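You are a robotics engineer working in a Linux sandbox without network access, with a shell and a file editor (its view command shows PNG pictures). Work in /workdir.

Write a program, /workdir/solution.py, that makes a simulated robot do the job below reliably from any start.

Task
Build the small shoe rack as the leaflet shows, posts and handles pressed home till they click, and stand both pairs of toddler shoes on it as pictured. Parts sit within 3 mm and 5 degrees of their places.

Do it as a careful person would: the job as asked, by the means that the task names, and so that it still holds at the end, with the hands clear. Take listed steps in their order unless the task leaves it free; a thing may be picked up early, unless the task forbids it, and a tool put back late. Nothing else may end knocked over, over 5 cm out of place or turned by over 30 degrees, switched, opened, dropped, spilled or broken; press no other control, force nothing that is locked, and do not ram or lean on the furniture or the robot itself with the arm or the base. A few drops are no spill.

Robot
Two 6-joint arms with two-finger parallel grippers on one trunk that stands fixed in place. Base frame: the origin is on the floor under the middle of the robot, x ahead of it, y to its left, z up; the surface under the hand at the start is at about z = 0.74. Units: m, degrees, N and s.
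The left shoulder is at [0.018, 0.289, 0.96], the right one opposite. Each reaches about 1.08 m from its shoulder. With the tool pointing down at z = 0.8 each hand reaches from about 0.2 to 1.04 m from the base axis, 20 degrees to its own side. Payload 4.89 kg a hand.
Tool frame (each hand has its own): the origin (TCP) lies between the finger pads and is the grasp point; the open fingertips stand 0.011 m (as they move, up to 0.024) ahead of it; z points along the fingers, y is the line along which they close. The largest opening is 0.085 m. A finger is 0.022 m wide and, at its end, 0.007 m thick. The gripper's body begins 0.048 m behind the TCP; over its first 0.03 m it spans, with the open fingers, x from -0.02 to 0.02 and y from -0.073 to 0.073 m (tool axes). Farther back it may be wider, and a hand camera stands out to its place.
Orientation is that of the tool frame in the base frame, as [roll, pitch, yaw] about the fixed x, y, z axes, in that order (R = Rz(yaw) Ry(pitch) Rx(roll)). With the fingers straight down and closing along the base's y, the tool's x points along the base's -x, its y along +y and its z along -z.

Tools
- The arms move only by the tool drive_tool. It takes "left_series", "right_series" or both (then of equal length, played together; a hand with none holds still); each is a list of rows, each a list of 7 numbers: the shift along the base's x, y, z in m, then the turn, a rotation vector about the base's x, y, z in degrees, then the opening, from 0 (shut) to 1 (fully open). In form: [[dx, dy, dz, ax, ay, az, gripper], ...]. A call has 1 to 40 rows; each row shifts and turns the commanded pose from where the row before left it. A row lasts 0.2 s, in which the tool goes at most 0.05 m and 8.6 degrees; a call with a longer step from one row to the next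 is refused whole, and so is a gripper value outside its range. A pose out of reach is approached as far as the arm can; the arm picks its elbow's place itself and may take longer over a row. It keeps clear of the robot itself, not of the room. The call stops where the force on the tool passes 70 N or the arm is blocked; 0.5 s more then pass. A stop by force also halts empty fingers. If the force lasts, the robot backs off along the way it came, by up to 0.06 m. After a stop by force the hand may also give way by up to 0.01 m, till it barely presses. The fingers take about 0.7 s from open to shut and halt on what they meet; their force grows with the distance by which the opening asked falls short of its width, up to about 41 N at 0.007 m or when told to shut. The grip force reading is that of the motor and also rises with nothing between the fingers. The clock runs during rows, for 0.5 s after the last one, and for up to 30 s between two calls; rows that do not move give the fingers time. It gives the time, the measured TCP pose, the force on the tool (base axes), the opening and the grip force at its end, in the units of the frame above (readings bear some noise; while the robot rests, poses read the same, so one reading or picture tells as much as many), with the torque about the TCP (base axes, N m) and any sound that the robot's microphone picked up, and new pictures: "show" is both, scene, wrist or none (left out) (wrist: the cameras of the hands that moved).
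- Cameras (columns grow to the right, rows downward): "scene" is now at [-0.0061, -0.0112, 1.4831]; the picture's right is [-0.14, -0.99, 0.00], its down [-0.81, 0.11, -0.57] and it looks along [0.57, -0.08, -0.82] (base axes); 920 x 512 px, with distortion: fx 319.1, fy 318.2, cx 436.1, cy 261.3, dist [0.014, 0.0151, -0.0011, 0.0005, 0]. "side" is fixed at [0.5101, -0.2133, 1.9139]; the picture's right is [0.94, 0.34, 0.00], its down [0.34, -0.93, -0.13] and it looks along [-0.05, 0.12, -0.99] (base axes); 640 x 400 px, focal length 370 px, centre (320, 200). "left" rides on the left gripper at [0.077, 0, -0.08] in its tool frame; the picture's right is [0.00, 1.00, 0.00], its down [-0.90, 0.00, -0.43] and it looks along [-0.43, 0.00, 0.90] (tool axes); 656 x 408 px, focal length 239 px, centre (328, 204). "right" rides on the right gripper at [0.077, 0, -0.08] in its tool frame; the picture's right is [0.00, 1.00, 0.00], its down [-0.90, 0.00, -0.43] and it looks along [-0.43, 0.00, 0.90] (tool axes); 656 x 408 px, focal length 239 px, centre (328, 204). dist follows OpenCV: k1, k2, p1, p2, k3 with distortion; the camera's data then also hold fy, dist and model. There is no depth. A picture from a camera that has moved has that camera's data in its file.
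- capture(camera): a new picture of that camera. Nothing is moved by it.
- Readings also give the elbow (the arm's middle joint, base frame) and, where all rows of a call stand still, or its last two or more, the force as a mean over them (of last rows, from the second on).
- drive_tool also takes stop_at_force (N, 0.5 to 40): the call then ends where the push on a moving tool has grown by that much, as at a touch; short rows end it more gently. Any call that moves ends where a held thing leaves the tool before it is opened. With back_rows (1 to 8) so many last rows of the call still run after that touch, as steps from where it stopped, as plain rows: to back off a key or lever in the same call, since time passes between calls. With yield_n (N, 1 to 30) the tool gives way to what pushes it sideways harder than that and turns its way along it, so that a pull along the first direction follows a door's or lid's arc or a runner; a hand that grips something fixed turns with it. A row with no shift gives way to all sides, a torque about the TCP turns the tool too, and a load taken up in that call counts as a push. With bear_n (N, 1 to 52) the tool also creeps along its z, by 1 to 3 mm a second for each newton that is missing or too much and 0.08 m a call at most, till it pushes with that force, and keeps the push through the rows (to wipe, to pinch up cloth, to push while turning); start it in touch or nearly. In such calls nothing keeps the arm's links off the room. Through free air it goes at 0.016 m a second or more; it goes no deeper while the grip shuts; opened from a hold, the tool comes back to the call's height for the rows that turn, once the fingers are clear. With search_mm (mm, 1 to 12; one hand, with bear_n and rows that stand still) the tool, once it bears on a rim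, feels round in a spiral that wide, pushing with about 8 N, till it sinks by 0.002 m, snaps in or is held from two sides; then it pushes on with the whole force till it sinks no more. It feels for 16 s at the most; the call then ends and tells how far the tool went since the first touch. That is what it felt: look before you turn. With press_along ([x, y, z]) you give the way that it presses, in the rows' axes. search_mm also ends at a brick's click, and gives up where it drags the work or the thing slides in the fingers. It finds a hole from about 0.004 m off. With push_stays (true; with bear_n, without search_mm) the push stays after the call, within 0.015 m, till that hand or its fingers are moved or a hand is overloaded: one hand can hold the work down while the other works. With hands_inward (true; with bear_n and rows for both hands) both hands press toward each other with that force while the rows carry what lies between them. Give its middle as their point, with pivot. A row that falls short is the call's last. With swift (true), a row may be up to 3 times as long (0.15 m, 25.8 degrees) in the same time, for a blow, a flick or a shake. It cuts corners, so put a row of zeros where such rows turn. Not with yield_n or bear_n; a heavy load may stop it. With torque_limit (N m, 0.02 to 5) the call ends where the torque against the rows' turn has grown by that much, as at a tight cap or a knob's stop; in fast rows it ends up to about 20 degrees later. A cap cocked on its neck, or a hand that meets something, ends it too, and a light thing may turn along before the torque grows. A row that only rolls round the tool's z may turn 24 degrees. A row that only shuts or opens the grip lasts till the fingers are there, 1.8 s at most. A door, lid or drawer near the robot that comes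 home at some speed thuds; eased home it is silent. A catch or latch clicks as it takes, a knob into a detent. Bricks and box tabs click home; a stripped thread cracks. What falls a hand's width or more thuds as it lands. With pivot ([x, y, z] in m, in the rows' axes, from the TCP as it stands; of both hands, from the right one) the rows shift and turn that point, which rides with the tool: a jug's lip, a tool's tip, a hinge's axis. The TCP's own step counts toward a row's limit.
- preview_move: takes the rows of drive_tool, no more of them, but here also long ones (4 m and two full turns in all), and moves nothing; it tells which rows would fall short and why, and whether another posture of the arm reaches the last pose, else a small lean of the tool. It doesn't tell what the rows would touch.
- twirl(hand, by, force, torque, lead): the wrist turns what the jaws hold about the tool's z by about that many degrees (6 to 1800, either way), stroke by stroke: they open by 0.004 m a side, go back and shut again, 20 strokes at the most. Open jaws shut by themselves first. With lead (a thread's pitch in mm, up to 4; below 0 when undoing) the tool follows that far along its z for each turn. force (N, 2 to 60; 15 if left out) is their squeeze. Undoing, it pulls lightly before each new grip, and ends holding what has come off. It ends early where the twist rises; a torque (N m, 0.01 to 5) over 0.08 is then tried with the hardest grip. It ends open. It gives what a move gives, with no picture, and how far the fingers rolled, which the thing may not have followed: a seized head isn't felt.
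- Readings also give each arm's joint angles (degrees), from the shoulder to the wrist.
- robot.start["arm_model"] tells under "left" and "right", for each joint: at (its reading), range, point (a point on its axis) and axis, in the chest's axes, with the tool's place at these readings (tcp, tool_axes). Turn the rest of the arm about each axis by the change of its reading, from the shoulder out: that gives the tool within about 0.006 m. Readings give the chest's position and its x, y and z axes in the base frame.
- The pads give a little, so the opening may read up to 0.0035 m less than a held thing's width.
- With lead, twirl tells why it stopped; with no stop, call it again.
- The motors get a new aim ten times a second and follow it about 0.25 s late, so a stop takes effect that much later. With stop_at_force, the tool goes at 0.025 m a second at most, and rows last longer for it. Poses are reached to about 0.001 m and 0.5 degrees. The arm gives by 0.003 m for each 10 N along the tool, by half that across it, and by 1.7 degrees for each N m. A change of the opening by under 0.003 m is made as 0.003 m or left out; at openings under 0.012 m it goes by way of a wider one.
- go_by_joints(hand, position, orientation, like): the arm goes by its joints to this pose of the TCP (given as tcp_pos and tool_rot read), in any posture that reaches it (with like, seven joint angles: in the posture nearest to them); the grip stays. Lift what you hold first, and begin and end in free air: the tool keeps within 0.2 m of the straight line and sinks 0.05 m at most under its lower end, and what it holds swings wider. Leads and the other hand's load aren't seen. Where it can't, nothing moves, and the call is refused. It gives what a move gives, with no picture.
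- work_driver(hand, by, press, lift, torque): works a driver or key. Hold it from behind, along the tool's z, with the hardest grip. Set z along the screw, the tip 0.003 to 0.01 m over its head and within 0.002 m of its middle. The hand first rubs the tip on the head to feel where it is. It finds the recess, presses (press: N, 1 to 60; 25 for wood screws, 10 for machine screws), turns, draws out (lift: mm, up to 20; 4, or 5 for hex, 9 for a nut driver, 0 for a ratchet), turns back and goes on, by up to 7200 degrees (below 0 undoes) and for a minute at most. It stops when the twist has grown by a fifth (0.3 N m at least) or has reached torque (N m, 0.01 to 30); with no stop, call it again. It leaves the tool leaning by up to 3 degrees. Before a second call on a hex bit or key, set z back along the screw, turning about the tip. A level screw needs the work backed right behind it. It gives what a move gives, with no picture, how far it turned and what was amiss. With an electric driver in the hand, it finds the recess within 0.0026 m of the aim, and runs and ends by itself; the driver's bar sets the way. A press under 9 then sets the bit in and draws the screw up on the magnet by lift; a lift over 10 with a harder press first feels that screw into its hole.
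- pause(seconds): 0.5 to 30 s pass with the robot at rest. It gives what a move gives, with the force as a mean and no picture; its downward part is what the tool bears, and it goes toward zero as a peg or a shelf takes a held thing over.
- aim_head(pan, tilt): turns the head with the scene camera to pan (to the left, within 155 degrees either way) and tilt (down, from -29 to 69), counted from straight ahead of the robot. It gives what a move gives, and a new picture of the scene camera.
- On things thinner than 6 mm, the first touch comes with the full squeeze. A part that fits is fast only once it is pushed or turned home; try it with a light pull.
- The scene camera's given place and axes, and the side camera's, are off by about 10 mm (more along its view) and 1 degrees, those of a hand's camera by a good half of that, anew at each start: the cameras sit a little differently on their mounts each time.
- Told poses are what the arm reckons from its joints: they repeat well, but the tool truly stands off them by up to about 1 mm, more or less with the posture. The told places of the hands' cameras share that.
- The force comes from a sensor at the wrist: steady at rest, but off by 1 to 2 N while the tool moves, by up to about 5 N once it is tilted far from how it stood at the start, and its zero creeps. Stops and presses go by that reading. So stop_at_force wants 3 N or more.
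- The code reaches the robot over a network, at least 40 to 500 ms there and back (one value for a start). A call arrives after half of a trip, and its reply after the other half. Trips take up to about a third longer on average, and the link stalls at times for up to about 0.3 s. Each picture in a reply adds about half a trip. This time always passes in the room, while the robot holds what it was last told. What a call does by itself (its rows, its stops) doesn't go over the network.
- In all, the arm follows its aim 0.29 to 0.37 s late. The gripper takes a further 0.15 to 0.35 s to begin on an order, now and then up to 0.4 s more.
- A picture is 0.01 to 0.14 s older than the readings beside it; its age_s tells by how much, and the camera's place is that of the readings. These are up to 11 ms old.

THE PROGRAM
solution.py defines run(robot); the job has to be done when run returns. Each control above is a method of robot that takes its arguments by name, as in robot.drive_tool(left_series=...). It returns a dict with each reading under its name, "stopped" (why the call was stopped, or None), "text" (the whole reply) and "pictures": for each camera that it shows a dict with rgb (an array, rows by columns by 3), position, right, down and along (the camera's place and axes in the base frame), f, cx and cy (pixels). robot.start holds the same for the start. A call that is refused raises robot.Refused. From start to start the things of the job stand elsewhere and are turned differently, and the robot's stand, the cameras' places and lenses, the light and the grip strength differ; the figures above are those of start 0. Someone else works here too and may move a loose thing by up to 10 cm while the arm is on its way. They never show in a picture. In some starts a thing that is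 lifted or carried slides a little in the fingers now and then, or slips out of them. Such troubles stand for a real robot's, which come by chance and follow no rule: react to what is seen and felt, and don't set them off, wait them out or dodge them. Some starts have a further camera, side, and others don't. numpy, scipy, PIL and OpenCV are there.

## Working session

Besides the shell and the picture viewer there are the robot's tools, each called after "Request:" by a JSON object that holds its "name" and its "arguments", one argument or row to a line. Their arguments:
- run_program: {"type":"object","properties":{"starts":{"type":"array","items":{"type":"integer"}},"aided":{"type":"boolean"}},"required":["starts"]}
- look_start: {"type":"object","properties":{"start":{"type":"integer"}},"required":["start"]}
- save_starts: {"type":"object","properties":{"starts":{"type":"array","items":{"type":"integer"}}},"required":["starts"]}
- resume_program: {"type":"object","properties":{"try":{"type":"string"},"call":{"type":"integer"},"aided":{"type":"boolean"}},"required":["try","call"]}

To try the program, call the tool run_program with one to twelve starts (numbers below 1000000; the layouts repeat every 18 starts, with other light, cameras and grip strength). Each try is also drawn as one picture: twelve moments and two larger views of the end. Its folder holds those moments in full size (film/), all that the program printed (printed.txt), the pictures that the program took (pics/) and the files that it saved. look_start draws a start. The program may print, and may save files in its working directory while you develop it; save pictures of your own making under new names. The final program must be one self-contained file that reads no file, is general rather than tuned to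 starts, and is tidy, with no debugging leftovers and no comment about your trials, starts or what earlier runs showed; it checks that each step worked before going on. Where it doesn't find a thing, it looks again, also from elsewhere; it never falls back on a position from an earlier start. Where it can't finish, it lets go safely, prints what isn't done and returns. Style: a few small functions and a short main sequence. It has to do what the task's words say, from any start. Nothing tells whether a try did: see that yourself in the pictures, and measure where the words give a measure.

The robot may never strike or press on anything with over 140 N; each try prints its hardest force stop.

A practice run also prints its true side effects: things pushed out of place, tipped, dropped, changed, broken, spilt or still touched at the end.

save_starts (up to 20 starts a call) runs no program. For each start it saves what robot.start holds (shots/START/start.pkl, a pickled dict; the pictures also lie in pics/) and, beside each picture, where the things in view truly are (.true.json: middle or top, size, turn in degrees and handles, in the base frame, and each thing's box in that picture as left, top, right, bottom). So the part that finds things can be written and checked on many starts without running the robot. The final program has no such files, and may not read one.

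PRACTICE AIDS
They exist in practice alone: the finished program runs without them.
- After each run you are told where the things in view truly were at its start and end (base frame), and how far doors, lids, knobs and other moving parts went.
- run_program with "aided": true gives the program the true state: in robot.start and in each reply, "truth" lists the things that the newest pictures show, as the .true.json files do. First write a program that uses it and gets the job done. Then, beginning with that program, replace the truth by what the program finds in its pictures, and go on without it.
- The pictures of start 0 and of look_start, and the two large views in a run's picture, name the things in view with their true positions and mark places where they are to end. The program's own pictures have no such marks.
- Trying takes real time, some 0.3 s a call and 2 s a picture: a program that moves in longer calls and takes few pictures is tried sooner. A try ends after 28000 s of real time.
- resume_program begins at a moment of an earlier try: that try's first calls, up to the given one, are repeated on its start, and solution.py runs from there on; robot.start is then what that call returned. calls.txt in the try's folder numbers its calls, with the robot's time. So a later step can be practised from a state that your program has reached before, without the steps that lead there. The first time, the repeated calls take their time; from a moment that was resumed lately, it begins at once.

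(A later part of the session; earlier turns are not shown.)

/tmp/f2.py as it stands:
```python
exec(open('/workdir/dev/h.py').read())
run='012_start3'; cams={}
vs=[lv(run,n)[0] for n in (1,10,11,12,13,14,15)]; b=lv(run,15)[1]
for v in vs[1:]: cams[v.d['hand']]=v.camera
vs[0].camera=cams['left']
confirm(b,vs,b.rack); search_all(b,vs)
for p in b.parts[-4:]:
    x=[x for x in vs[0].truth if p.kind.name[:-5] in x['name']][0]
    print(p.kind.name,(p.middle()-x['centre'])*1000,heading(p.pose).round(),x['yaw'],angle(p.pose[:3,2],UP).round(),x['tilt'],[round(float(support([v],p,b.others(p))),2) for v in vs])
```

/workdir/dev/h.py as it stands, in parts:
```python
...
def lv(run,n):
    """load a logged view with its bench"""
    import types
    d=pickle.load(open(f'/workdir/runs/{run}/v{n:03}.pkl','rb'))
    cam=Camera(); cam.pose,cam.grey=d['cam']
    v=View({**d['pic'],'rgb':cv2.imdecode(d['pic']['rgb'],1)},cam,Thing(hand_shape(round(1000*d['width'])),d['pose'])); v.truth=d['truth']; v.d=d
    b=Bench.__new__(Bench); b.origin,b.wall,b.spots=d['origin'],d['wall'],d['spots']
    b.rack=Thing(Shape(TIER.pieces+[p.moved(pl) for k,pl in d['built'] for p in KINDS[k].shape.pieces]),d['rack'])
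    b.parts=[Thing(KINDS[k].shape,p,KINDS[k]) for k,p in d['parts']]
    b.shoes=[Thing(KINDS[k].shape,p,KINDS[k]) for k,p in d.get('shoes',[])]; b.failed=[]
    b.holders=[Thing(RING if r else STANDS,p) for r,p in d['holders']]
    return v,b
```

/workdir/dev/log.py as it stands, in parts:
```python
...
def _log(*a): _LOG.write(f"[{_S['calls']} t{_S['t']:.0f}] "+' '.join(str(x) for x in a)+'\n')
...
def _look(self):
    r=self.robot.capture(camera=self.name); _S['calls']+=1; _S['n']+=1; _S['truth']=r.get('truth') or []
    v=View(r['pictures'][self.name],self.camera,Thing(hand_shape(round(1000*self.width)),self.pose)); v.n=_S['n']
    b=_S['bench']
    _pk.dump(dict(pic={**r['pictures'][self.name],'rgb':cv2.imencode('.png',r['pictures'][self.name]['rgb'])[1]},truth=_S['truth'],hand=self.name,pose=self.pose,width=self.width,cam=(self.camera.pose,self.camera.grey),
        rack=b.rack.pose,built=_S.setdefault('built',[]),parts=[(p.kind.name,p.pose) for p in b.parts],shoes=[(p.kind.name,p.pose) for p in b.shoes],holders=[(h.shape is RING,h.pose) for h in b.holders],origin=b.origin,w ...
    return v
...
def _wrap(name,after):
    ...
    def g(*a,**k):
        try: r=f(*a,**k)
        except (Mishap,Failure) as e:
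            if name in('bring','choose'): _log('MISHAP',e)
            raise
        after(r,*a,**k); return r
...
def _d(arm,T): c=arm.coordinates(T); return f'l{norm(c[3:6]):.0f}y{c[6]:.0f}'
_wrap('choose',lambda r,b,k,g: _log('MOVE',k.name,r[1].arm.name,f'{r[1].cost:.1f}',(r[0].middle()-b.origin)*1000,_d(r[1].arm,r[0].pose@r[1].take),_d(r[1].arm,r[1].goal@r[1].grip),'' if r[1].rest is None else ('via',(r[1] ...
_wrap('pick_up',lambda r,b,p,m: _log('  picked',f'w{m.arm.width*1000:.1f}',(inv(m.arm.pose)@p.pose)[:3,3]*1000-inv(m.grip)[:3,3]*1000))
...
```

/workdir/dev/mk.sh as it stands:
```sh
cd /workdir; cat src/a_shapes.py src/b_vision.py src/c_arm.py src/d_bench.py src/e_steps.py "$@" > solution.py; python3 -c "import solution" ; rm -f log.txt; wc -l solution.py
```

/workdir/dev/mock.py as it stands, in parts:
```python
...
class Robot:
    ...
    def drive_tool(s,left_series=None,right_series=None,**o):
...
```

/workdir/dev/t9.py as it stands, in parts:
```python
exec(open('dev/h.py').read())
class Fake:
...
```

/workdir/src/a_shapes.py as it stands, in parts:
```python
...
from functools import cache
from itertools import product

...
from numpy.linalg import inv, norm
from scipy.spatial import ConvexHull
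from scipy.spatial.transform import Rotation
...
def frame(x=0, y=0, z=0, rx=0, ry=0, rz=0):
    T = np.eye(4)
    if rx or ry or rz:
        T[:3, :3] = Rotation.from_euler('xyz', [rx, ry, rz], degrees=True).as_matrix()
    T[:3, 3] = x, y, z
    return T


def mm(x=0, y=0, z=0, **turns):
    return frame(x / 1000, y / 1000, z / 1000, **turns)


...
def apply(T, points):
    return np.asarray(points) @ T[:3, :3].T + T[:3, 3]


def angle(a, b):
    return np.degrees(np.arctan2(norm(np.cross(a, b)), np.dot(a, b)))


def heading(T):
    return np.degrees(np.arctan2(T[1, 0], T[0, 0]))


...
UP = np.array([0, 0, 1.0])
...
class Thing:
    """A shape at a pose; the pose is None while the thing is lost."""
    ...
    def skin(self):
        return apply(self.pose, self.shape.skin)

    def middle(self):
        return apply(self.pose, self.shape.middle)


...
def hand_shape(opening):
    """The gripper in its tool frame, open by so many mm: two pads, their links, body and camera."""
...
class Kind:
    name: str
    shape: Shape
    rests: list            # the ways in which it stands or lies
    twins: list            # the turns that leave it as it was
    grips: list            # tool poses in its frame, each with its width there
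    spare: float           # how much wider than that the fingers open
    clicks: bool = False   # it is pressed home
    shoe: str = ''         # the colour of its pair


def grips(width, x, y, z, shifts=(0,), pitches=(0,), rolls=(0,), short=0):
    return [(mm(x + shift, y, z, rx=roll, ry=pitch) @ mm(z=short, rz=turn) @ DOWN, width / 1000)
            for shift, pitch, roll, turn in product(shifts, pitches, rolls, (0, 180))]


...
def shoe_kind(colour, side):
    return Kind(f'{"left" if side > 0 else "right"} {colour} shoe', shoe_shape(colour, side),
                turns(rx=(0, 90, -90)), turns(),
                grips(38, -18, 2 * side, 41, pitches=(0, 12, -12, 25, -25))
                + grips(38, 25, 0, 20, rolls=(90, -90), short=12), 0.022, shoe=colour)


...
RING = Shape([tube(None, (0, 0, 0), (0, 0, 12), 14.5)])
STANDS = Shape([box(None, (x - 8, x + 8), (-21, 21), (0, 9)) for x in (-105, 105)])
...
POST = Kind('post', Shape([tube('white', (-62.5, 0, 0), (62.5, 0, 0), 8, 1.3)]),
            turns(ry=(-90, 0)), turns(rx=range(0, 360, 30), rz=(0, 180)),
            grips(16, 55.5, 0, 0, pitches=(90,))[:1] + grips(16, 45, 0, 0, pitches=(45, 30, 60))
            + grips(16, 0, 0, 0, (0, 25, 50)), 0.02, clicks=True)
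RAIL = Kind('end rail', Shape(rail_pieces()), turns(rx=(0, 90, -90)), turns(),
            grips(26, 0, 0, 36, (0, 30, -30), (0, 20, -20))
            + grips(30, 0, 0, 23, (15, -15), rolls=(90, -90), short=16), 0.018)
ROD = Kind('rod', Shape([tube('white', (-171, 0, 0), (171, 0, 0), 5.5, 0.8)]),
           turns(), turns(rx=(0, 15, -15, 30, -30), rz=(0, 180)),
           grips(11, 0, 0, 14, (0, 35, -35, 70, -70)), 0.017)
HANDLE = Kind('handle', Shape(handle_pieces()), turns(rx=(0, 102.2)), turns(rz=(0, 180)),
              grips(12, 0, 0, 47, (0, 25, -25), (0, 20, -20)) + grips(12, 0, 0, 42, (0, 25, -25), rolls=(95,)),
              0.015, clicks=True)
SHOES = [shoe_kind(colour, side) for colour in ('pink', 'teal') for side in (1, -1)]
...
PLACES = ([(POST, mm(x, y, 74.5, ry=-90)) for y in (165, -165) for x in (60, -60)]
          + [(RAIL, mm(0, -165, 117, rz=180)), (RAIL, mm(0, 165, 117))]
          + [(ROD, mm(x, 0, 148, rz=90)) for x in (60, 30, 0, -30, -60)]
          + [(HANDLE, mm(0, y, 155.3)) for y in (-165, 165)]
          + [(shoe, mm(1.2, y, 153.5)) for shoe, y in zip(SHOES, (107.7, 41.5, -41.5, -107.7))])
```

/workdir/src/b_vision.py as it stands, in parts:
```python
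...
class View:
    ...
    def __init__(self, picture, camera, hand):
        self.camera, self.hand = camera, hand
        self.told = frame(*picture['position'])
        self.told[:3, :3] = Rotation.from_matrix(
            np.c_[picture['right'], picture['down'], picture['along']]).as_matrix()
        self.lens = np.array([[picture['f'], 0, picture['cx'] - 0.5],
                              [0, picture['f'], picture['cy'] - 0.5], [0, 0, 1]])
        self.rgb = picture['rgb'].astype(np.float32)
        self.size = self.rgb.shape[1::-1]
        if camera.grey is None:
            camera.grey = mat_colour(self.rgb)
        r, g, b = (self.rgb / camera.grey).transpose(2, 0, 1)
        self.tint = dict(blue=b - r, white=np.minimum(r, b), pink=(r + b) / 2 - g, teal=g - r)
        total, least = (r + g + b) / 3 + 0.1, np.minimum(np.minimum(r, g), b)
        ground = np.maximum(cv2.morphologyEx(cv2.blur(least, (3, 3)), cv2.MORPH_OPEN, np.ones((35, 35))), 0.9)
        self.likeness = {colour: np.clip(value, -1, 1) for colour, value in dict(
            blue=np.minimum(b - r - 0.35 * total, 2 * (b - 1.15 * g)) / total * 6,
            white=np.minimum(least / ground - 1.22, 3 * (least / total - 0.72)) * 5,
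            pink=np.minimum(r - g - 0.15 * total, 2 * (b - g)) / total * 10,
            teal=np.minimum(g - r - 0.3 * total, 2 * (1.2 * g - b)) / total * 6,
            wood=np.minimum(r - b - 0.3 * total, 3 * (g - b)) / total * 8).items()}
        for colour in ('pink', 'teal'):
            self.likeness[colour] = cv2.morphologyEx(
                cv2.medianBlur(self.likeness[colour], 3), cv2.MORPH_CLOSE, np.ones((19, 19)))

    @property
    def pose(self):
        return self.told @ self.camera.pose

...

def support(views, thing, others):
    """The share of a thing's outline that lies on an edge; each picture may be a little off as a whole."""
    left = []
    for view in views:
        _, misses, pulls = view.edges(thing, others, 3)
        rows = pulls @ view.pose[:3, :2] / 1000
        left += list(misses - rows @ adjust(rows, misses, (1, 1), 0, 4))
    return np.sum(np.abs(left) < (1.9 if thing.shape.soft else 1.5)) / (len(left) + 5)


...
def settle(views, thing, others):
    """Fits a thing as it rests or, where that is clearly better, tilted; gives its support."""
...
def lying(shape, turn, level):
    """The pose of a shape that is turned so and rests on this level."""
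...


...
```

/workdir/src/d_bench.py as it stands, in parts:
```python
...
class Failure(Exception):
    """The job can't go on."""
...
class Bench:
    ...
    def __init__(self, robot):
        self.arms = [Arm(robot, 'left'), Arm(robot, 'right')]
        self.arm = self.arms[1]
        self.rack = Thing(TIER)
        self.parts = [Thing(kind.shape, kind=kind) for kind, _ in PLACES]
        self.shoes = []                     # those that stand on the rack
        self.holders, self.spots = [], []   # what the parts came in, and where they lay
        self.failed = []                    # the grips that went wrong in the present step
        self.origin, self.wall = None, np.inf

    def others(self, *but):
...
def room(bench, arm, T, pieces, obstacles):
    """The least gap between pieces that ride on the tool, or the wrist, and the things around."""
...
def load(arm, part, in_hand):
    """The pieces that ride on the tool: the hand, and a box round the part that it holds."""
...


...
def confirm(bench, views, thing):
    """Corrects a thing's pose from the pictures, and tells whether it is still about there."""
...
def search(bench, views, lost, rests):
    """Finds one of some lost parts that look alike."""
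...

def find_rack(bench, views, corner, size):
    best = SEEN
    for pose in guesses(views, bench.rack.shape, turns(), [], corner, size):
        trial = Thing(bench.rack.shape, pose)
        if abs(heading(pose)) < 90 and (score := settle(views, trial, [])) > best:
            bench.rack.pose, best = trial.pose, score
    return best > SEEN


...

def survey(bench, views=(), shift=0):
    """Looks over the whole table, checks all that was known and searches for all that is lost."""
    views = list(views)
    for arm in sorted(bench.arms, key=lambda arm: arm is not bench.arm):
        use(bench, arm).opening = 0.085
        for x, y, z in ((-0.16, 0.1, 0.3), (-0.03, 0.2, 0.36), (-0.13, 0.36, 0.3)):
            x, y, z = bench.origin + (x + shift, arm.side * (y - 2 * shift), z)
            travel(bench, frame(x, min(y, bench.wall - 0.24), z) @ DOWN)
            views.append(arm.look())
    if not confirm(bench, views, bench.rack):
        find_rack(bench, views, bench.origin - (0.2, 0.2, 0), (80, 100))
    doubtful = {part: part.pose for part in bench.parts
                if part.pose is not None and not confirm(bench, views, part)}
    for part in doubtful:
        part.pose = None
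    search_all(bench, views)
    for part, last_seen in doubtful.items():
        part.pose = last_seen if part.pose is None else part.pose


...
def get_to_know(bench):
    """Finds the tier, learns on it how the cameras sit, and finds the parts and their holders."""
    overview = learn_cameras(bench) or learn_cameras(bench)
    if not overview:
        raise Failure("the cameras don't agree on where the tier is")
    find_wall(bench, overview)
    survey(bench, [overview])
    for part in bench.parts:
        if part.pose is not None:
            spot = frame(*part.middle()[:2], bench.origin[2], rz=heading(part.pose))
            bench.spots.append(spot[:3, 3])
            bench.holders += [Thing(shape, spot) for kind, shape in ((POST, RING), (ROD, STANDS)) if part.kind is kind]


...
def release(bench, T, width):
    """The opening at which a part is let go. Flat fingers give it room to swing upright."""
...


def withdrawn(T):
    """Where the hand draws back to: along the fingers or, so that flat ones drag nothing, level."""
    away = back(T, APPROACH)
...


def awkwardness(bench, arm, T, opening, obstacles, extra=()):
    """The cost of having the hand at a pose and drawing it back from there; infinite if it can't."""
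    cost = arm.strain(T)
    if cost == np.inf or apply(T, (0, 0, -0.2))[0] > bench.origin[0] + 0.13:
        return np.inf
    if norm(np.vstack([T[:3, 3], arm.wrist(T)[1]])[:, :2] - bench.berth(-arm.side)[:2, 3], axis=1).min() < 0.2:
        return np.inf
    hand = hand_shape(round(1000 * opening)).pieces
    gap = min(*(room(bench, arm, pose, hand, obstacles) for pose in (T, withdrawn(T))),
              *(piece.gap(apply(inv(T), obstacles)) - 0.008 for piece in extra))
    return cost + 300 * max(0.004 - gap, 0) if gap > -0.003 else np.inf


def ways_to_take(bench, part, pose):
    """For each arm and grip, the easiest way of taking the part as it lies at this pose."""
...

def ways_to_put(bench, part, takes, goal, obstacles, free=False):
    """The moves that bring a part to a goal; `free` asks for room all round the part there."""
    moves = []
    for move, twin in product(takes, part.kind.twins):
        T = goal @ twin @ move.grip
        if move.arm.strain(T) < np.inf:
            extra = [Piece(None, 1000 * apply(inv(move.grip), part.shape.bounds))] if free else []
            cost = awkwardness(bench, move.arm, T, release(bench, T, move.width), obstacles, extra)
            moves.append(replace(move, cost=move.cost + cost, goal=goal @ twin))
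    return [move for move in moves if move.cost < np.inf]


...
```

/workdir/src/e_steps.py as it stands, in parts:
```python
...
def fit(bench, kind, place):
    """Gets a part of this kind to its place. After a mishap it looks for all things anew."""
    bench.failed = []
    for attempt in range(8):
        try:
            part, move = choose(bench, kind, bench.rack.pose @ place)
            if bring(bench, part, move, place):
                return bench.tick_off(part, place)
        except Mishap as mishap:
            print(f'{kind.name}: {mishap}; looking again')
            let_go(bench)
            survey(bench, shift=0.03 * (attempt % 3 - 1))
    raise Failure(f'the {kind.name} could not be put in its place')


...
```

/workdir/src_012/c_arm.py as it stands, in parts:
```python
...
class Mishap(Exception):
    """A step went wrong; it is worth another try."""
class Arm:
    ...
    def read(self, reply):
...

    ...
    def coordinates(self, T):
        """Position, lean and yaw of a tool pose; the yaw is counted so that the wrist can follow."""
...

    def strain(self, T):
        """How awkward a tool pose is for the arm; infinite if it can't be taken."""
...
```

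```bash
cd /workdir && python3 - <<'E'
def sub(f,a,b):
    s=open(f).read(); assert s.count(a)==1,(f,a,s.count(a)); open(f,'w').write(s.replace(a,b))
A,B,D='src/a_shapes.py','src/b_vision.py','src/d_bench.py'
sub(A,"from itertools import product","from itertools import permutations, product")
sub(B,"def support(views, thing, others):","def support(views, thing, others, tolerance=None):")
sub(B,"np.sum(np.abs(left) < (1.9 if thing.shape.soft else 1.5))","np.sum(np.abs(left) < (tolerance or (1.9 if thing.shape.soft else 1.5)))")
sub(D,'''def find_rack(''','''def tell_apart(bench, views, pair):
    """Makes sure that the two shoes of a pair aren't taken for each other."""
    others, best = bench.others(*pair), 0
    for poses in permutations([shoe.pose for shoe in pair]):
        trials = [Thing(shoe.shape, pose, shoe.kind) for shoe, pose in zip(pair, poses)]
        score = sum(settle(views, trial, others) + support(views, trial, others, tolerance=1)
                    for trial in trials if trial.pose is not None)
        if score > best:
            best, fitted = score, trials
    for shoe, trial in zip(pair, fitted if best else []):
        shoe.pose = trial.pose


def find_rack(''')
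sub(D,'''                break


def tell_apart''','''                break
    for colour in ('pink', 'teal'):
        tell_apart(bench, views, [part for part in bench.parts if part.kind.shoe == colour])


def tell_apart''')
E
python3 /tmp/f2.py | cut -c1-80
cat > dev/stress.py <<'E'


# ---- practice stress test: lets parts fall on purpose
_P={'post':.3,'end rail':.7,'rod':.35,'handle':.7}
_pu=pick_up
def pick_up(b,p,m):
    _pu(b,p,m)
    if 'rng' not in _S: _S['rng']=np.random.default_rng(int(abs(b.rack.pose[:3,3]).sum()*1e7)); _S['dropped']=set()
    if id(p) not in _S['dropped']:
        _S['dropped'].add(id(p))
        if _S['rng'].random()<_P.get(p.kind.name,.8): _S['drop']=int(_S['rng'].choice([3,4,4,5,6,7,9,12,15]))
_dr=Arm.drive
def _drv(self,rows,**o):
    k=_S.pop('drop',None)
    if k is None: return _dr(self,rows,**o)
    r=np.c_[rows,np.zeros(len(rows))][:k]; r[-2:,6]=(self.width+.012)/.085
    self.read(self.robot.drive_tool(**{self.name+'_series':r.tolist()})); self.opening=r[-1,6]*.085
    _log('DROP row',k,(self.pose[:3,3]-_S['bench'].origin)*1000); raise Mishap('dropped on purpose')
Arm.drive=_drv
_ch=choose
def choose(b,k,g):
    try: return _ch(b,k,g)
    except Mishap:
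        _S['stuck']=_S.get('stuck',0)+1
        if _S['stuck']>=2: raise Failure('stuck')
        raise
def work_through(bench,todo):
    while todo:
        _S['stuck']=0; k=todo[0][0]
        try: fit(bench,*todo[0]); _log('DONE',k.name)
        except Failure as e:
            _log('FAILED',k.name,e,'view',_S['n'])
            if k in (POST,RAIL): raise
            lost=[p for p in bench.parts if p.kind is k][:1] if k.shoe else []
            for p in lost: bench.parts.remove(p); bench.holders+=[Thing(RING,p.pose)]*(p.pose is not None)
        todo.pop(0)
def check_shoes(b): return []
E
sed -i "s/^_wrap('choose'/_wrap('survey',lambda r,*a,**k: _log('  survey',_S['n'],'lost',[p.kind.name for p in _S['bench'].parts if p.pose is None]))\n_wrap('choose'/; s/if name in('bring','choose'): _log/if name in('bring','choose'): _log/" dev/log.py
grep -n "MISHAP" dev/log.py | cut -c1-100; grep -c MISHAP runs/012_start2/log.txt; sh dev/mk.sh dev/log.py && (python3 dev/mock.py 3 0.3 0.02 1 > /tmp/o0 2>&1 & python3 dev/mock.py 7 0.4 0 2 > /tmp/o1 2>&1; wait; tail -n 12 /tmp/o0 /tmp/o1 | cut -c1-200)
```

```text
left pink shoe [ 2.39 -0.64  1.87] 4.0 4.0 2.0 0 [0.74, 0.56, 0.43, 0.0, 0.76, 0
right pink shoe [ 2.53 -0.52  0.53] 156.0 155.0 2.0 0 [0.87, 0.44, 0.0, 0.0, 0.8
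left teal shoe [ 1.3  -3.45  3.16] -20.0 -20.0 10.0 15 [0.86, 0.55, 0.0, 0.0, 0.
right teal shoe [1.69 0.81 1.1 ] -174.0 -174.0 3.0 0 [0.85, 0.74, 0.36, 0.0, 0.8
34:            if name in('bring','choose'): _log('MISHAP',e)
0
1256 solution.py
Still running in the background as job /tmp/bash_jobs.1000/1a1c283766f5 (pid 5137).
```

```bash
cd /workdir && sed -i "s/^_wrap('choose'/_wrap('bring',lambda *a: 0)\n_wrap('choose'/" dev/log.py; top -bn1 | head -10 | tail -4; for m in 3 7; do grep -v "confirm.*True\|picked\|inhand\|lower\|seat" /tmp/mock$m/log.txt | tail -12 | cut -c1-140; done
```

```text
  PID USER      PR  NI    VIRT    RES    SHR S  %CPU  %MEM     TIME+ COMMAND
 5158 agent     20   0  534532 152396  50780 R  99.1   3.7   9:18.38 python3.13
    1 root      10 -10   65976  13736   9888 S   0.0   0.3   0:52.91 process_a+
    2 root      20   0       0      0      0 S   0.0   0.0   0:00.00 kthreadd
  File "solution.py", line 1206, in _look
  File "/workdir/dev/mock.py", line 63, in capture
    e=apply(inv(t.pose),eye)
            ~~~^^^^^^^^
    _assert_stacked_square(a)
    ~~~~~~~~~~~~~~~~~~~~~~^^^
    raise LinAlgError('%d-dimensional array given. Array must be '
            'at least two-dimensional' % a.ndim)
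numpy.linalg.LinAlgError: 0-dimensional array given. Array must be at least two-dimensional

[55 t95]   search post 2 ('post', array([-190.,    0.,    8.]), 12, 0)
[55 t95]   survey 23 lost []
[55 t95] MOVE post right 0.0 [-153.6  -37.7   62.5] l0y0 l0y1 
[65 t112]    ! ['heard: snap']
[67 t115] MOVE post right 0.0 [-226.6   34.3   62.5] l0y-1 l0y1 
[77 t132]    ! ['heard: snap']
[79 t134] MOVE post right 0.0 [-225.4  -37.3   62.5] l0y1 l0y1 
[89 t152]    ! ['heard: snap']
[91 t154] MISHAP no post is within grasp
[106 t174]   survey 38 lost []
[106 t174] MISHAP no post is within grasp
[121 t196]   survey 44 lost []
```

```bash
cd /workdir && kill -- -$(cat /tmp/bash_jobs.1000/1a1c283766f5/pid); python3 - <<'E'
def sub(f,a,b):
    s=open(f).read(); assert s.count(a)==1,(f,a,s.count(a)); open(f,'w').write(s.replace(a,b))
A,B,D='src/a_shapes.py','src/b_vision.py','src/d_bench.py'
sub(A,"import ConvexHull","import ConvexHull, KDTree")
sub(D,'''        self.holders, self.spots = [], []   # what the parts came in, and where they lay
        self.failed = []                    # the grips that went wrong in the present step
        self.origin, self.wall = None, np.inf
''','''        self.holders = []                   # the rings and stands that parts came in
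        self.failed = []                    # the grips that went wrong in the present step
        self.origin, self.area, self.wall = None, None, np.inf
''')
sub(D,'''    for part in bench.parts:
        if part.pose is not None:
            spot = frame(*part.middle()[:2], bench.origin[2], rz=heading(part.pose))
            bench.spots.append(spot[:3, 3])
            bench.holders += [Thing(shape, spot) for kind, shape in ((POST, RING), (ROD, STANDS)) if part.kind is kind]
''','''    covered = bench.obstacles()[:, :2]
    bench.area = covered.min(0), covered.max(0) - (0, 0.08)
    for part, (kind, shape) in product(bench.parts, ((POST, RING), (ROD, STANDS))):
        if part.kind is kind and part.pose is not None:
            bench.holders.append(Thing(shape, frame(*part.middle()[:2], bench.origin[2], rz=heading(part.pose))))
''')
sub(D,"def awkwardness(bench, arm, T, opening, obstacles, extra=()):","def awkwardness(bench, arm, T, opening, obstacles):")
sub(D,'''    gap = min(*(room(bench, arm, pose, hand, obstacles) for pose in (T, withdrawn(T))),
              *(piece.gap(apply(inv(T), obstacles)) - 0.008 for piece in extra))
''','''    gap = min(room(bench, arm, pose, hand, obstacles) for pose in (T, withdrawn(T)))
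''')
s=open(D).read(); i=s.index('def ways_to_put'); j=s.index('def choose')
s=s[:i]+'''def ways_to_put(bench, part, takes, goal, obstacles):
    """The moves that bring a part to a goal, the easiest first."""
    moves = []
    for move, twin in product(takes, part.kind.twins):
        T = goal @ twin @ move.grip
        if T[2, 2] < 0:
            cost = awkwardness(bench, move.arm, T, release(bench, T, move.width), obstacles)
            moves.append(replace(move, cost=move.cost + cost, goal=goal @ twin))
    return sorted((move for move in moves if move.cost < np.inf), key=lambda move: move.cost)


def free_spots(bench, part, obstacles):
    """For each heading, a few spots on the table with room all round the part, with their costs."""
    tree, (low, high), spots = KDTree(obstacles[:, :2]), bench.area, []
    for yaw in range(0, 360, 45):
        outline, found = apply(frame(rz=yaw), part.shape.skin[::5])[:, :2], []
        for xy in product(*map(np.arange, low - outline.min(0), high - outline.max(0), (0.015, 0.025))):
            gap = min(tree.query(outline + xy, distance_upper_bound=0.04)[0].min(), 0.04)
            if gap > 0.012:
                found.append((2 * norm(xy - part.middle()[:2]) - 40 * gap, frame(*xy, bench.origin[2], rz=yaw)))
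        for _ in range(5):
            spots += sorted(found, key=lambda spot: spot[0])[:1]
            found = [spot for spot in found if norm(spot[1] - spots[-1][1]) > 0.06]
    return spots


def plan(bench, part, goal):
    """The easiest move to the goal or, if there is none, to a free spot from which there is one.
    A toppled part is set down there leaning, so that it falls upright."""
    obstacles, takes = bench.obstacles(part), ways_to_take(bench, part, part.pose)
    if moves := ways_to_put(bench, part, takes, goal, obstacles):
        return moves[0]
    spots = free_spots(bench, part, obstacles) if takes else []
    for rolls in [(0,)] + [(a, -a) for a in part.kind.leans]:
        moves = []
        for (cost, spot), roll in product(spots, rolls):
            leaning, rest = (spot @ lying(part.shape, frame(rx=a), 0) for a in (roll, 0))
            moves += [replace(move, cost=move.cost + cost, rest=rest)
                      for move in ways_to_put(bench, part, takes, leaning, obstacles)[:1]]
        for move in sorted(moves, key=lambda move: move.cost):
            if ways_to_put(bench, part, ways_to_take(bench, part, move.rest), goal, obstacles):
                return move
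    return None


'''+s[j:]
open(D,'w').write(s)
sub(A,'''    clicks: bool = False   # it is pressed home
''','''    leans: tuple = ()      # tilts from which it falls upright
    clicks: bool = False   # it is pressed home
''')
sub(A,"short=12), 0.022, shoe=colour)","short=12), 0.022, (25, 30, 36), shoe=colour)")
sub(A,"short=16), 0.018)","short=16), 0.018, (16, 20, 24))")
sub(A,"0.015, clicks=True)","0.015, (20, 25, 30, 36), clicks=True)")
s=open('dev/log.py').read().replace("spots=b.spots","area=b.area"); open('dev/log.py','w').write(s)
s=open('dev/h.py').read().replace("b.origin,b.wall,b.spots=d['origin'],d['wall'],d['spots']","b.origin,b.wall=d['origin'],d['wall']; b.area=d.get('area') or (d['origin'] is not None and (d['origin'][:2]+(-.26,-.43),d['origin'][:2]+(.075,.43)))")
s+='''
def with_arms(run,v,b):
    import types,re
    st=pickle.load(open('/workdir/shots/0/start.pkl','rb')); r=types.SimpleNamespace(start=st)
    b.arms=[Arm(r,'left'),Arm(r,'right')]; b.arm=b.arms[v.d['hand']=='right']; return b
def desc(b,part,m):
    if not m: return None
    d=lambda T: (lambda c: f'l{norm(c[3:6]):.0f}y{c[6]:.0f}')(m.arm.coordinates(T))
    return m.arm.name,m.number,round(float(m.cost),1),d(part.pose@m.take),d(m.goal@m.grip),None if m.rest is None else (((m.rest[:3,3]-b.origin)*1000).round(),round(heading(m.rest)),round(angle(m.goal[:3,2],UP)))
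'''
open('dev/h.py','w').write(s)
E
cat > /tmp/p.py <<'E'
exec(open('/workdir/dev/h.py').read())
def t(run,n,kind,pose=None,idx=None):
    v,b=lv(run,n); with_arms(run,v,b)
    for p in b.parts:
        if p.kind is kind and p.pose is not None: break
    if pose is not None: p.pose=frame(*b.origin)@pose
    goal=b.rack.pose@[pl for k,pl in PLACES if k is kind][sum(k==kind.name for k,_ in v.d['built'])]
    t0=time.time(); m=plan(b,p,goal); print(run,kind.name,((p.middle()-b.origin)*1000).round(),desc(b,p,m),round(time.time()-t0,1),flush=True)
t('012_start2',40,RAIL)
t('012_start7',16,POST,mm(-190,0,8,rz=12))
t('012_start15',16,POST,mm(-190,0,8,rz=90))
t('012_start15',16,POST,mm(-110,30,8,rz=60))
for s in (0,4,7): 
    v,b=lv(f'012_start{s}',16)
for run,n in (('012_start13',66),('012_start15',80),('012_start0',60)):
    t(run,n,SHOES[3],mm(-170,100,28,rz=30)@frame(rx=90))
    t(run,n,SHOES[3],mm(-170,100,28,rz=100)@frame(rx=-90))
t('012_start0',56,HANDLE); t('012_start4',45,HANDLE); t('012_start7',60,HANDLE)
for yaw in (0,45,90,180): t('012_start15',28,RAIL,mm(-185,150,13,rz=yaw)@frame(rx=90))
E
OMP_NUM_THREADS=1 python3 /tmp/p.py
```

```text
012_start2 end rail [-183.  198.   13.] ('left', 18, 4.2, 'l0y-175', 'l66y-45', (array([-190.,  152.,    0.]), -45, 24)) 3.5
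012_start7 post [-190.    0.    8.] None 0.3
012_start15 post [-190.    0.    8.] ('left', 1, 6.3, 'l45y90', 'l45y0', None) 0.5
012_start15 post [-110.   30.    8.] ('left', 1, 6.8, 'l45y-120', 'l45y0', None) 0.3
012_start13 right teal shoe [-153.   70.   27.] ('left', 12, 4.4, 'l0y30', 'l65y0', (array([-178.,  123.,   -2.]), 0, 25)) 2.2
012_start13 right teal shoe [-203.   94.   29.] ('left', 11, 4.5, 'l0y-80', 'l65y0', (array([-193.,  123.,   -2.]), 180, 25)) 2.4
012_start15 right teal shoe [-153.   70.   27.] ('left', 12, 4.4, 'l0y30', 'l65y-0', (array([-178.,  123.,   -2.]), 0, 25)) 1.8
012_start15 right teal shoe [-203.   94.   29.] ('left', 11, 4.5, 'l0y-80', 'l65y0', (array([-193.,  123.,   -2.]), 180, 25)) 2.1
012_start0 right teal shoe [-153.   70.   27.] ('left', 12, 4.7, 'l0y30', 'l65y0', (array([-178.,  123.,   -2.]), 0, 25)) 1.8
012_start0 right teal shoe [-203.   94.   29.] ('left', 11, 4.8, 'l0y-80', 'l65y-0', (array([-193.,  123.,   -2.]), 180, 25)) 1.8
012_start0 handle [-184. -136.   10.] ('right', 21, 4.3, 'l7y-9', 'l75y45', (array([-201., -121.,    0.]), 45, 20)) 2.9
012_start4 handle [-176.  -89.   10.] ('left', 22, 4.1, 'l7y-17', 'l75y-45', (array([-171.,  152.,    0.]), -45, 20)) 3.0
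012_start7 handle [-220.  -88.   10.] ('right', 19, 4.6, 'l7y-2', 'l75y0', (array([-186., -118.,    0.]), 180, 20)) 3.7
012_start15 end rail [-185.  127.   13.] None 1.6
012_start15 end rail [-169.  134.   13.] None 1.1
012_start15 end rail [-162.  150.   13.] None 1.2
012_start15 end rail [-185.  173.   13.] None 1.5
```

```bash
cd /workdir && cat > /tmp/p2.py <<'E'
exec(open('/workdir/dev/h.py').read())
import re
for s in (15,1,13,7,16):
    run=f'012_start{s}'; L=open(f'runs/{run}/log.txt').read()
    n=int(re.search(r'confirm end rail \[(\d+)',L)[1])
    for which in (0,1):
      out=[]
      for yaw,roll,dy in product((0,180),(90,-90),(-15,15)):
        v,b=lv(run,n); with_arms(run,v,b); rails=sorted([p for p in b.parts if p.kind is RAIL],key=lambda p:p.pose[1,3]); p=rails[which]
        if which: b.parts.remove(rails[0])
        p.pose=frame(p.pose[0,3],p.pose[1,3]+dy/1000,b.origin[2],rz=heading(p.pose)+yaw)@mm(0,23*np.sign(roll),13,rx=roll)
        goal=b.rack.pose@PLACES[4+which][1]; m=plan(b,p,goal)
        out.append(f"{m.cost:.1f}" if m else f"-t{len(ways_to_take(b,p,p.pose))}s{len(free_spots(b,p,b.obstacles(p)))}")
      print(s,which,*out,flush=True)
E
OMP_NUM_THREADS=1 python3 /tmp/p2.py
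```

```text
15 0 -t8s19 -t8s19 -t8s19 -t8s19 -t8s19 -t8s19 -t8s19 -t8s19
15 1 3.5 3.5 -t6s32 -t6s32 7.1 6.0 3.5 3.6
1 0 4.8 4.9 5.9 6.0 5.8 5.9 4.9 5.0
1 1 3.4 3.4 4.5 4.5 4.4 4.4 3.5 3.5
13 0 -t4s12 -t8s13 -t4s12 -t8s13 -t4s12 -t8s13 -t4s12 -t8s13
13 1 3.5 5.3 4.5 6.3 4.5 6.3 3.5 5.3
7 0 -t8s17 -t8s17 -t8s17 -t8s17 -t8s17 -t8s17 -t8s17 -t8s17
7 1 3.5 3.5 4.2 4.6 4.0 4.5 3.5 3.6
16 0 -t8s15 -t4s15 -t8s15 -t4s15 -t8s15 -t4s15 -t8s15 -t4s15
16 1 3.6 3.6 -t6s29 -t6s28 -t6s29 -t6s28 3.5 3.6
```

```bash
cd /workdir && python3 - <<'E'
def sub(f,a,b):
    s=open(f).read(); assert s.count(a)==1,(f,a,s.count(a)); open(f,'w').write(s.replace(a,b))
A,B,D='src/a_shapes.py','src/b_vision.py','src/d_bench.py'
sub(A,"mm(x + shift, y, z, rx=roll, ry=pitch) @ mm(z=short, rz=turn)","mm(x + shift, y, z, rx=roll) @ frame(ry=pitch) @ mm(z=short, rz=turn)")
sub(A,"(15, -15), rolls=(90, -90), short=16)","(15, -15), (0, 30, -30), (90, -90), short=16)")
s=open(D).read(); i=s.index('def plan(')
s=s[:i]+'''def direct_move(bench, part, pose, goal):
    moves = ways_to_put(bench, part, ways_to_take(bench, part, pose), goal, bench.obstacles(part))
    return moves[0] if moves else None


def detour(bench, part, pose, goal):
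    """A move to a free spot from which the part can go on to its goal.
    A toppled part is set down there leaning, so that it falls upright."""
    obstacles, takes = bench.obstacles(part), ways_to_take(bench, part, pose)
    spots = free_spots(bench, part, obstacles) if takes else []
    for rolls in [(0,)] + [(a, -a) for a in part.kind.leans]:
        moves = []
        for (cost, spot), roll in product(spots, rolls):
            leaning, rest = (spot @ lying(part.shape, frame(rx=a), 0) for a in (roll, 0))
            moves += [replace(move, cost=move.cost + cost, rest=rest)
                      for move in ways_to_put(bench, part, takes, leaning, obstacles)[:1]]
        for move in sorted(moves, key=lambda move: move.cost):
            if direct_move(bench, part, move.rest, goal):
                return move
    return None


def choose(bench, kind, goal):
    """The nearest part of this kind that can be moved in the simplest way, and its move."""
    parts = [part for part in bench.parts if part.kind is kind and part.pose is not None]
    parts.sort(key=lambda part: norm(part.middle() - goal[:3, 3]))
    for plan, part in product((direct_move, detour), parts):
        if move := plan(bench, part, part.pose, goal):
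            return part, move
    raise Mishap(f'no {kind.name} is ' + ('within grasp' if parts else 'to be seen'))
'''
open(D,'w').write(s)
open('dev/h.py','a').write("plan=lambda b,p,g: direct_move(b,p,p.pose,g) or detour(b,p,p.pose,g)\n")
E
sed -i 's/for s in (15,1,13,7,16)/for s in ((15,13),(16,7))[int(sys.argv[1])]/' /tmp/p2.py; export OMP_NUM_THREADS=1; time (python3 /tmp/p2.py 0 & python3 /tmp/p2.py 1; wait)
```

```text
16 0 -t18s15 -t4s15 -t18s15 -t4s15 -t18s15 -t4s15 -t18s15 -t4s15
15 0 -t18s19 -t16s19 -t18s19 -t16s19 -t18s19 -t16s19 -t18s19 -t16s19
16 1 3.6 3.6 -t14s29 -t12s28 -t14s29 -t12s28 3.5 3.6
15 1 3.5 3.5 -t13s32 -t11s32 7.1 6.0 3.5 3.6
13 0 -t10s12 -t20s13 -t10s12 -t20s13 -t10s12 -t20s13 -t10s12 -t20s13
7 0 -t20s17 -t18s17 -t20s17 -t18s17 -t20s17 -t18s17 -t20s17 -t18s17
7 1 3.5 3.5 4.2 4.6 4.0 4.5 3.5 3.6
13 1 3.5 5.3 4.5 6.3 4.5 6.3 3.5 5.3
real	1m57.468s
user	3m52.028s
sys	0m0.165s
```

```bash
cd /workdir && cat > /tmp/p3.py <<'E'
exec(open('/workdir/dev/h.py').read())
import re
run='012_start16'; L=open(f'runs/{run}/log.txt').read(); n=int(re.search(r'confirm end rail \[(\d+)',L)[1])
v,b=lv(run,n); with_arms(run,v,b); rails=sorted([p for p in b.parts if p.kind is RAIL],key=lambda p:p.pose[1,3]); p=rails[1]; b.parts.remove(rails[0])
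p.pose=frame(p.pose[0,3],p.pose[1,3]-.015,b.origin[2],rz=heading(p.pose))@mm(0,-23,13,rx=-90)
ob=b.obstacles(p); sp=free_spots(b,p,ob)
print([(((s[:2,3]-b.origin[:2])*1000).round().tolist(),round(heading(s))) for c,s in sp if round(heading(s)) in (90,45,135)])
for m in ways_to_take(b,p,p.pose):
    if m.number in(18,19,20,21,22,23,24,25,26,27,28,29) :
        c=m.arm.coordinates(p.pose@m.take); out=[]
        for cc,s in sp:
            for a in (24,-24):
                T=s@lying(p.shape,frame(rx=a),0)@m.grip
                if T[2,2]<0 and m.arm.strain(T)<np.inf:
                    hand=hand_shape(36).pieces; out.append((round(heading(s)),round(1000*min(room(b,m.arm,P,hand,ob) for P in (T,withdrawn(T))))))
        print(m.arm.name,m.number,f'l{norm(c[3:6]):.0f}y{c[6]:.0f}',sorted(out,key=lambda o:-o[1])[:6])
E
OMP_NUM_THREADS=1 python3 /tmp/p3.py
```

```text
[([-171.0, 150.0], 45), ([-111.0, 175.0], 45), ([-187.0, 144.0], 90), ([-247.0, 144.0], 90), ([-127.0, 144.0], 90), ([-97.0, 69.0], 90), ([-97.0, -6.0], 90), ([-199.0, 154.0], 135), ([-154.0, 104.0], 135), ([-139.0, 179.0], 135)]
left 19 l0y1 [(135, -13), (180, -14), (135, -15), (-135, -16), (180, -17), (180, -18)]
left 23 l30y1 [(180, -13), (135, -17), (90, -19), (135, -20), (90, -22), (180, -22)]
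left 27 l30y1 [(90, -6), (135, -14), (180, -16), (90, -17), (180, -17), (180, -18)]
right 18 l0y181 [(45, -16), (45, -17), (-45, -30), (0, -31), (0, -35), (-45, -35)]
right 19 l0y1 [(-135, -3), (-90, -11), (-90, -16), (-90, -19), (-90, -23), (-90, -25)]
right 22 l30y181 [(0, -7), (0, -18), (0, -37), (-45, -40), (-90, -47), (-45, -51)]
right 23 l30y1 [(180, -7), (-135, -14), (-135, -20), (-90, -46), (-90, -46), (-90, -46)]
right 27 l30y1 [(-90, -4), (-90, -4), (-90, -4), (-90, -4), (-90, -13), (-45, -41)]
```

```bash
cd /workdir && python3 - <<'E'
def sub(f,a,b):
    s=open(f).read(); assert s.count(a)==1,(f,a,s.count(a)); open(f,'w').write(s.replace(a,b))
A,B,D='src/a_shapes.py','src/b_vision.py','src/d_bench.py'
sub(A,"(15, -15), (0, 30, -30), (90, -90), short=16)","(15, -15), rolls=(90, -90), short=16)")
s=open(D).read(); i=s.index('def free_spots('); j=s.index('def choose(')
s=s[:i]+'''def free_spots(bench, part, rest, obstacles):
    """For each heading, a few spots on the table with room all round the part, with their costs."""
    tree, (low, high), spots = KDTree(obstacles[:, :2]), bench.area, []
    for yaw in range(0, 360, 45):
        outline, found = apply(frame(rz=yaw) @ rest, part.shape.skin[::5])[:, :2], []
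        for xy in product(*map(np.arange, low - outline.min(0), high - outline.max(0), (0.015, 0.025))):
            gap = min(tree.query(outline + xy, distance_upper_bound=0.04)[0].min(), 0.04)
            if gap > 0.012:
                found.append((2 * norm(xy - part.middle()[:2]) - 40 * gap, frame(*xy, bench.origin[2], rz=yaw)))
        for _ in range(5):
            spots += sorted(found, key=lambda spot: spot[0])[:1]
            found = [spot for spot in found if norm(spot[1] - spots[-1][1]) > 0.06]
    return spots


def ways_aside(bench, part, pose, rest, leans=()):
    """Moves to free spots, where the part is let go in that rest, or leaning so that it falls into it."""
    obstacles, takes = bench.obstacles(part), ways_to_take(bench, part, pose)
    spots = free_spots(bench, part, rest, obstacles) if takes else []
    for rolls in [(0,)] + [(a, -a) for a in leans]:
        moves = []
        for (cost, spot), roll in product(spots, rolls):
            leaning, resting = (spot @ lying(part.shape, frame(rx=a) @ rest, 0) for a in (roll, 0))
            moves += [replace(move, cost=move.cost + cost, rest=resting)
                      for move in ways_to_put(bench, part, takes, leaning, obstacles)[:1]]
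        yield from sorted(moves, key=lambda move: move.cost)


def direct_move(bench, part, pose, goal):
    moves = ways_to_put(bench, part, ways_to_take(bench, part, pose), goal, bench.obstacles(part))
    return moves[0] if moves else None


def detour(bench, part, pose, goal):
    """A move that sets the part upright where it can be taken for its goal."""
    moves = ways_aside(bench, part, pose, frame(), part.kind.leans)
    return next((move for move in moves if direct_move(bench, part, move.rest, goal)), None)


def longer_detour(bench, part, pose, goal):
    """A move that only turns a toppled part, so that it can then be set upright."""
    rest = max(part.kind.rests, key=lambda rest: rest[2, :3] @ pose[2, :3])
    moves = {round(heading(move.rest)): move for move in list(ways_aside(bench, part, pose, rest))[::-1]}
    return next((move for move in moves.values() if detour(bench, part, move.rest, goal)), None)


'''+s[j:]
s=s.replace("product((direct_move, detour), parts)","product((direct_move, detour, longer_detour), parts)")
open(D,'w').write(s)
s=open('dev/h.py').read().replace("or detour(b,p,p.pose,g)","or detour(b,p,p.pose,g) or longer_detour(b,p,p.pose,g)"); open('dev/h.py','w').write(s)
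E
sed -i 's/s{len(free_spots(b,p,b.obstacles(p)))}//; s/for which in (0,1)/for which in (1,)/; s/{m.cost:.1f}/{desc(b,p,m)[3:]}/; s/(-15,15)/(15,)/' /tmp/p2.py; export OMP_NUM_THREADS=1; time (python3 /tmp/p2.py 0 & python3 /tmp/p2.py 1; wait) | sed 's/array//g'
```

```text
15 1 ('l0y0', 'l66y-45', (([-199.,  154.,    0.]), 135, 24)) ('l0y0', 'l0y-135', (([-152.,  145.,   13.]), 45, 90)) ('l0y180', 'l66y45', (([-173.,  156.,    0.]), -135, 24)) ('l0y0', 'l66y-45', (([-205.,  152.,    0.]), -45, 24))
16 1 ('l0y1', 'l66y-45', (([-169.,  154.,    0.]), 135, 24)) ('l0y1', 'l0y-135', (([-152.,  145.,   13.]), 45, 90)) ('l0y1', 'l0y135', (([-182.,  145.,   13.]), 135, 90)) ('l0y1', 'l66y-45', (([-205.,  152.,    0.]), -45, 24))
13 1 ('l0y1', 'l66y-45', (([-199.,  154.,    0.]), 135, 24)) ('l0y-179', 'l66y-45', (([-205.,  152.,    0.]), -45, 24)) ('l0y-179', 'l66y-45', (([-199.,  154.,    0.]), 135, 24)) ('l0y1', 'l66y-45', (([-205.,  152.,    0.]), -45, 24))
7 1 ('l0y1', 'l66y-45', (([-199.,  154.,    0.]), 135, 24)) ('l0y-179', 'l66y-45', (([-205.,  152.,    0.]), -45, 24)) ('l0y-179', 'l66y-45', (([-199.,  154.,    0.]), 135, 24)) ('l0y1', 'l66y-45', (([-205.,  152.,    0.]), -45, 24))
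real	0m25.925s
user	0m47.557s
sys	0m0.128s
```

```bash
cd /workdir && export OMP_NUM_THREADS=1; sh dev/mk.sh dev/log.py dev/stress.py && (timeout 550 python3 dev/mock.py 0 0 0.02 1 > /tmp/o0 2>&1 & timeout 550 python3 dev/mock.py 7 0.4 0 2 > /tmp/o1 2>&1; wait; tail -n 22 /tmp/o0 /tmp/o1 | cut -c1-160)
```

```text
1323 solution.py
==> /tmp/o0 <==
post: dropped on purpose; looking again
post: the post is no longer where it was; looking again
post: the post is no longer where it was; looking again
post: the post is no longer where it was; looking again
post: the post is no longer where it was; looking again
post: the post is no longer where it was; looking again
post: the post is no longer where it was; looking again
post: the post is no longer where it was; looking again
Stopped: the post could not be put in its place. Not done: post, post, post, end rail, end rail, rod, rod, rod, rod, rod, handle, handle, left pink shoe, right 
[('post', array([-226.,  -36.,   63.])), ('post', array([-154.,  -36.,   63.])), ('end rail', array([-178.,   86.,   23.])), ('end rail', array([-185.,  183.,  
placed 2 of 17; sim 292 real 94

==> /tmp/o1 <==
rod: the held thing left the tool; looking again
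rod: the held thing left the tool; looking again
rod: the rod won't go in; looking again
rod: the rod won't go in; looking again
rod: the rod won't go in; looking again
rod: the held thing left the tool; looking again
rod: the held thing left the tool; looking again
rod: no rod is within grasp; looking again
handle: dropped on purpose; looking again
handle: dropped on purpose; looking again
handle: the held thing left the tool; looking again
handle: the held thing left the tool; looking again
handle: the held thing left the tool; looking again
handle: no handle is within grasp; looking again
right pink shoe: dropped on purpose; looking again
right pink shoe: the held thing left the tool; looking again
left teal shoe: dropped on purpose; looking again
right teal shoe: dropped on purpose; looking again
right teal shoe: the held thing left the tool; looking again
right teal shoe: the right teal shoe is not between the fingers; looking again
[('rod', array([-0., 23.,  5.])), ('handle', array([-190., -313.,   24.]))]
placed 15 of 17; sim 1746 real 397
```

```bash
cd /workdir && grep -v "picked\|inhand\|lower\|seat" /tmp/mock0/log.txt | sed -n '/DROP/,$p' | head -14 | cut -c1-150; echo; grep -B6 "won't go in" /tmp/mock7/log.txt | head -12 | cut -c1-120;  grep -B4 "within grasp" /tmp/mock7/log.txt | cut -c1-120 | head -12
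```

```text
[52 t97] DROP row 15 [-59.7 165.1 165. ]
[52 t97] MISHAP dropped on purpose
[67 t118]   survey 26 lost []
[67 t118] MOVE post right 0.0 [-59.5 165.  102.4] l0y1 l0y-0 
[69 t122]   confirm post [27] False 0.41 
[69 t122] MISHAP the post is no longer where it was
[84 t143]   survey 33 lost []
[84 t143] MOVE post left 1.0 [-59.6 165.  102.4] l0y1 l0y-0 
[86 t145]   confirm post [34] False 0.41 
[86 t145] MISHAP the post is no longer where it was
[101 t167]   survey 40 lost []
[101 t167] MOVE post right 1.0 [-59.6 165.  102.4] l0y2 l0y-0 
[103 t170]   confirm post [41] False 0.41 
[103 t170] MISHAP the post is no longer where it was

[572 t900]   inhand 196 [0. 0. 0.] [ 0.  0. -0.] 0.00 
[572 t900]   confirm rack [196] True 0.99 
[573 t903]   lower 4 gap 7.5 [0, 0, 0]
[574 t904]   lower 10 gap 7.5 [0, 0, 0]
[574 t904]   seat False  [0, 0, 0]
[577 t911]   lower 3 gap 4.0 [0, 0, 0]
[579 t914] MISHAP the rod won't go in
--
[612 t962]   inhand 207 [0. 0. 0.] [ 0.  0. -0.] 0.00 
[612 t962]   confirm rack [207] True 0.99 
[613 t964]   lower 4 gap 7.5 [0, 0, 0]
[614 t965]   lower 10 gap 7.5 [0, 0, 0]
[742 t1159]   confirm rack [246] True 0.99 
[742 t1159]   confirm rod [246] True 0.95 
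[742 t1159]   in_place True [-1.1  0.1  0. ] [ 0.   0.  -0.2]
[742 t1159] DONE rod
[742 t1159] MISHAP no rod is within grasp
[757 t1180]   survey 252 lost []
[757 t1180] MISHAP no rod is within grasp
--
[879 t1372]   lower 4 gap 0.0 [0, 0, 0]
[880 t1374]    ! ['heard: snap']
[880 t1374]   seat True heard: snap [0, 0, 0]
[882 t1376] DONE handle
```

```bash
cd /workdir && python3 - <<'E'
def sub(f,a,b):
    s=open(f).read(); assert s.count(a)==1,(f,a,s.count(a)); open(f,'w').write(s.replace(a,b))
D,F='src/d_bench.py','src/e_steps.py'
sub(D,"def survey(bench, views=(), shift=0):","def survey(bench, views=(), shift=0, suspect=None):")
sub(D,"if part.pose is not None and not confirm(bench, views, part)}","if part.pose is not None and (part is suspect or not confirm(bench, views, part))}")
sub(F,'''        try:
            part, move = choose''','''        part = None
        try:
            part, move = choose''')
sub(F,"shift=0.03 * (attempt % 3 - 1))","shift=0.03 * (attempt % 3 - 1), suspect=part)")
E
export OMP_NUM_THREADS=1; sh dev/mk.sh dev/log.py dev/stress.py && (timeout 550 python3 dev/mock.py 0 0 0.02 1 > /tmp/o0 2>&1 ; tail -n 22 /tmp/o0 | cut -c1-160)
```

```text
1324 solution.py
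post: dropped on purpose; looking again
end rail: dropped on purpose; looking again
end rail: dropped on purpose; looking again
rod: dropped on purpose; looking again
handle: the handle is not where it was let go; looking again
handle: dropped on purpose; looking again
handle: no handle is within grasp; looking again
left pink shoe: dropped on purpose; looking again
left pink shoe: no left pink shoe is within grasp; looking again
right pink shoe: dropped on purpose; looking again
left teal shoe: dropped on purpose; looking again
[('handle', array([ -20., -199.,   24.])), ('left pink shoe', array([  0., 192.,  32.]))]
placed 15 of 17; sim 821 real 135
```

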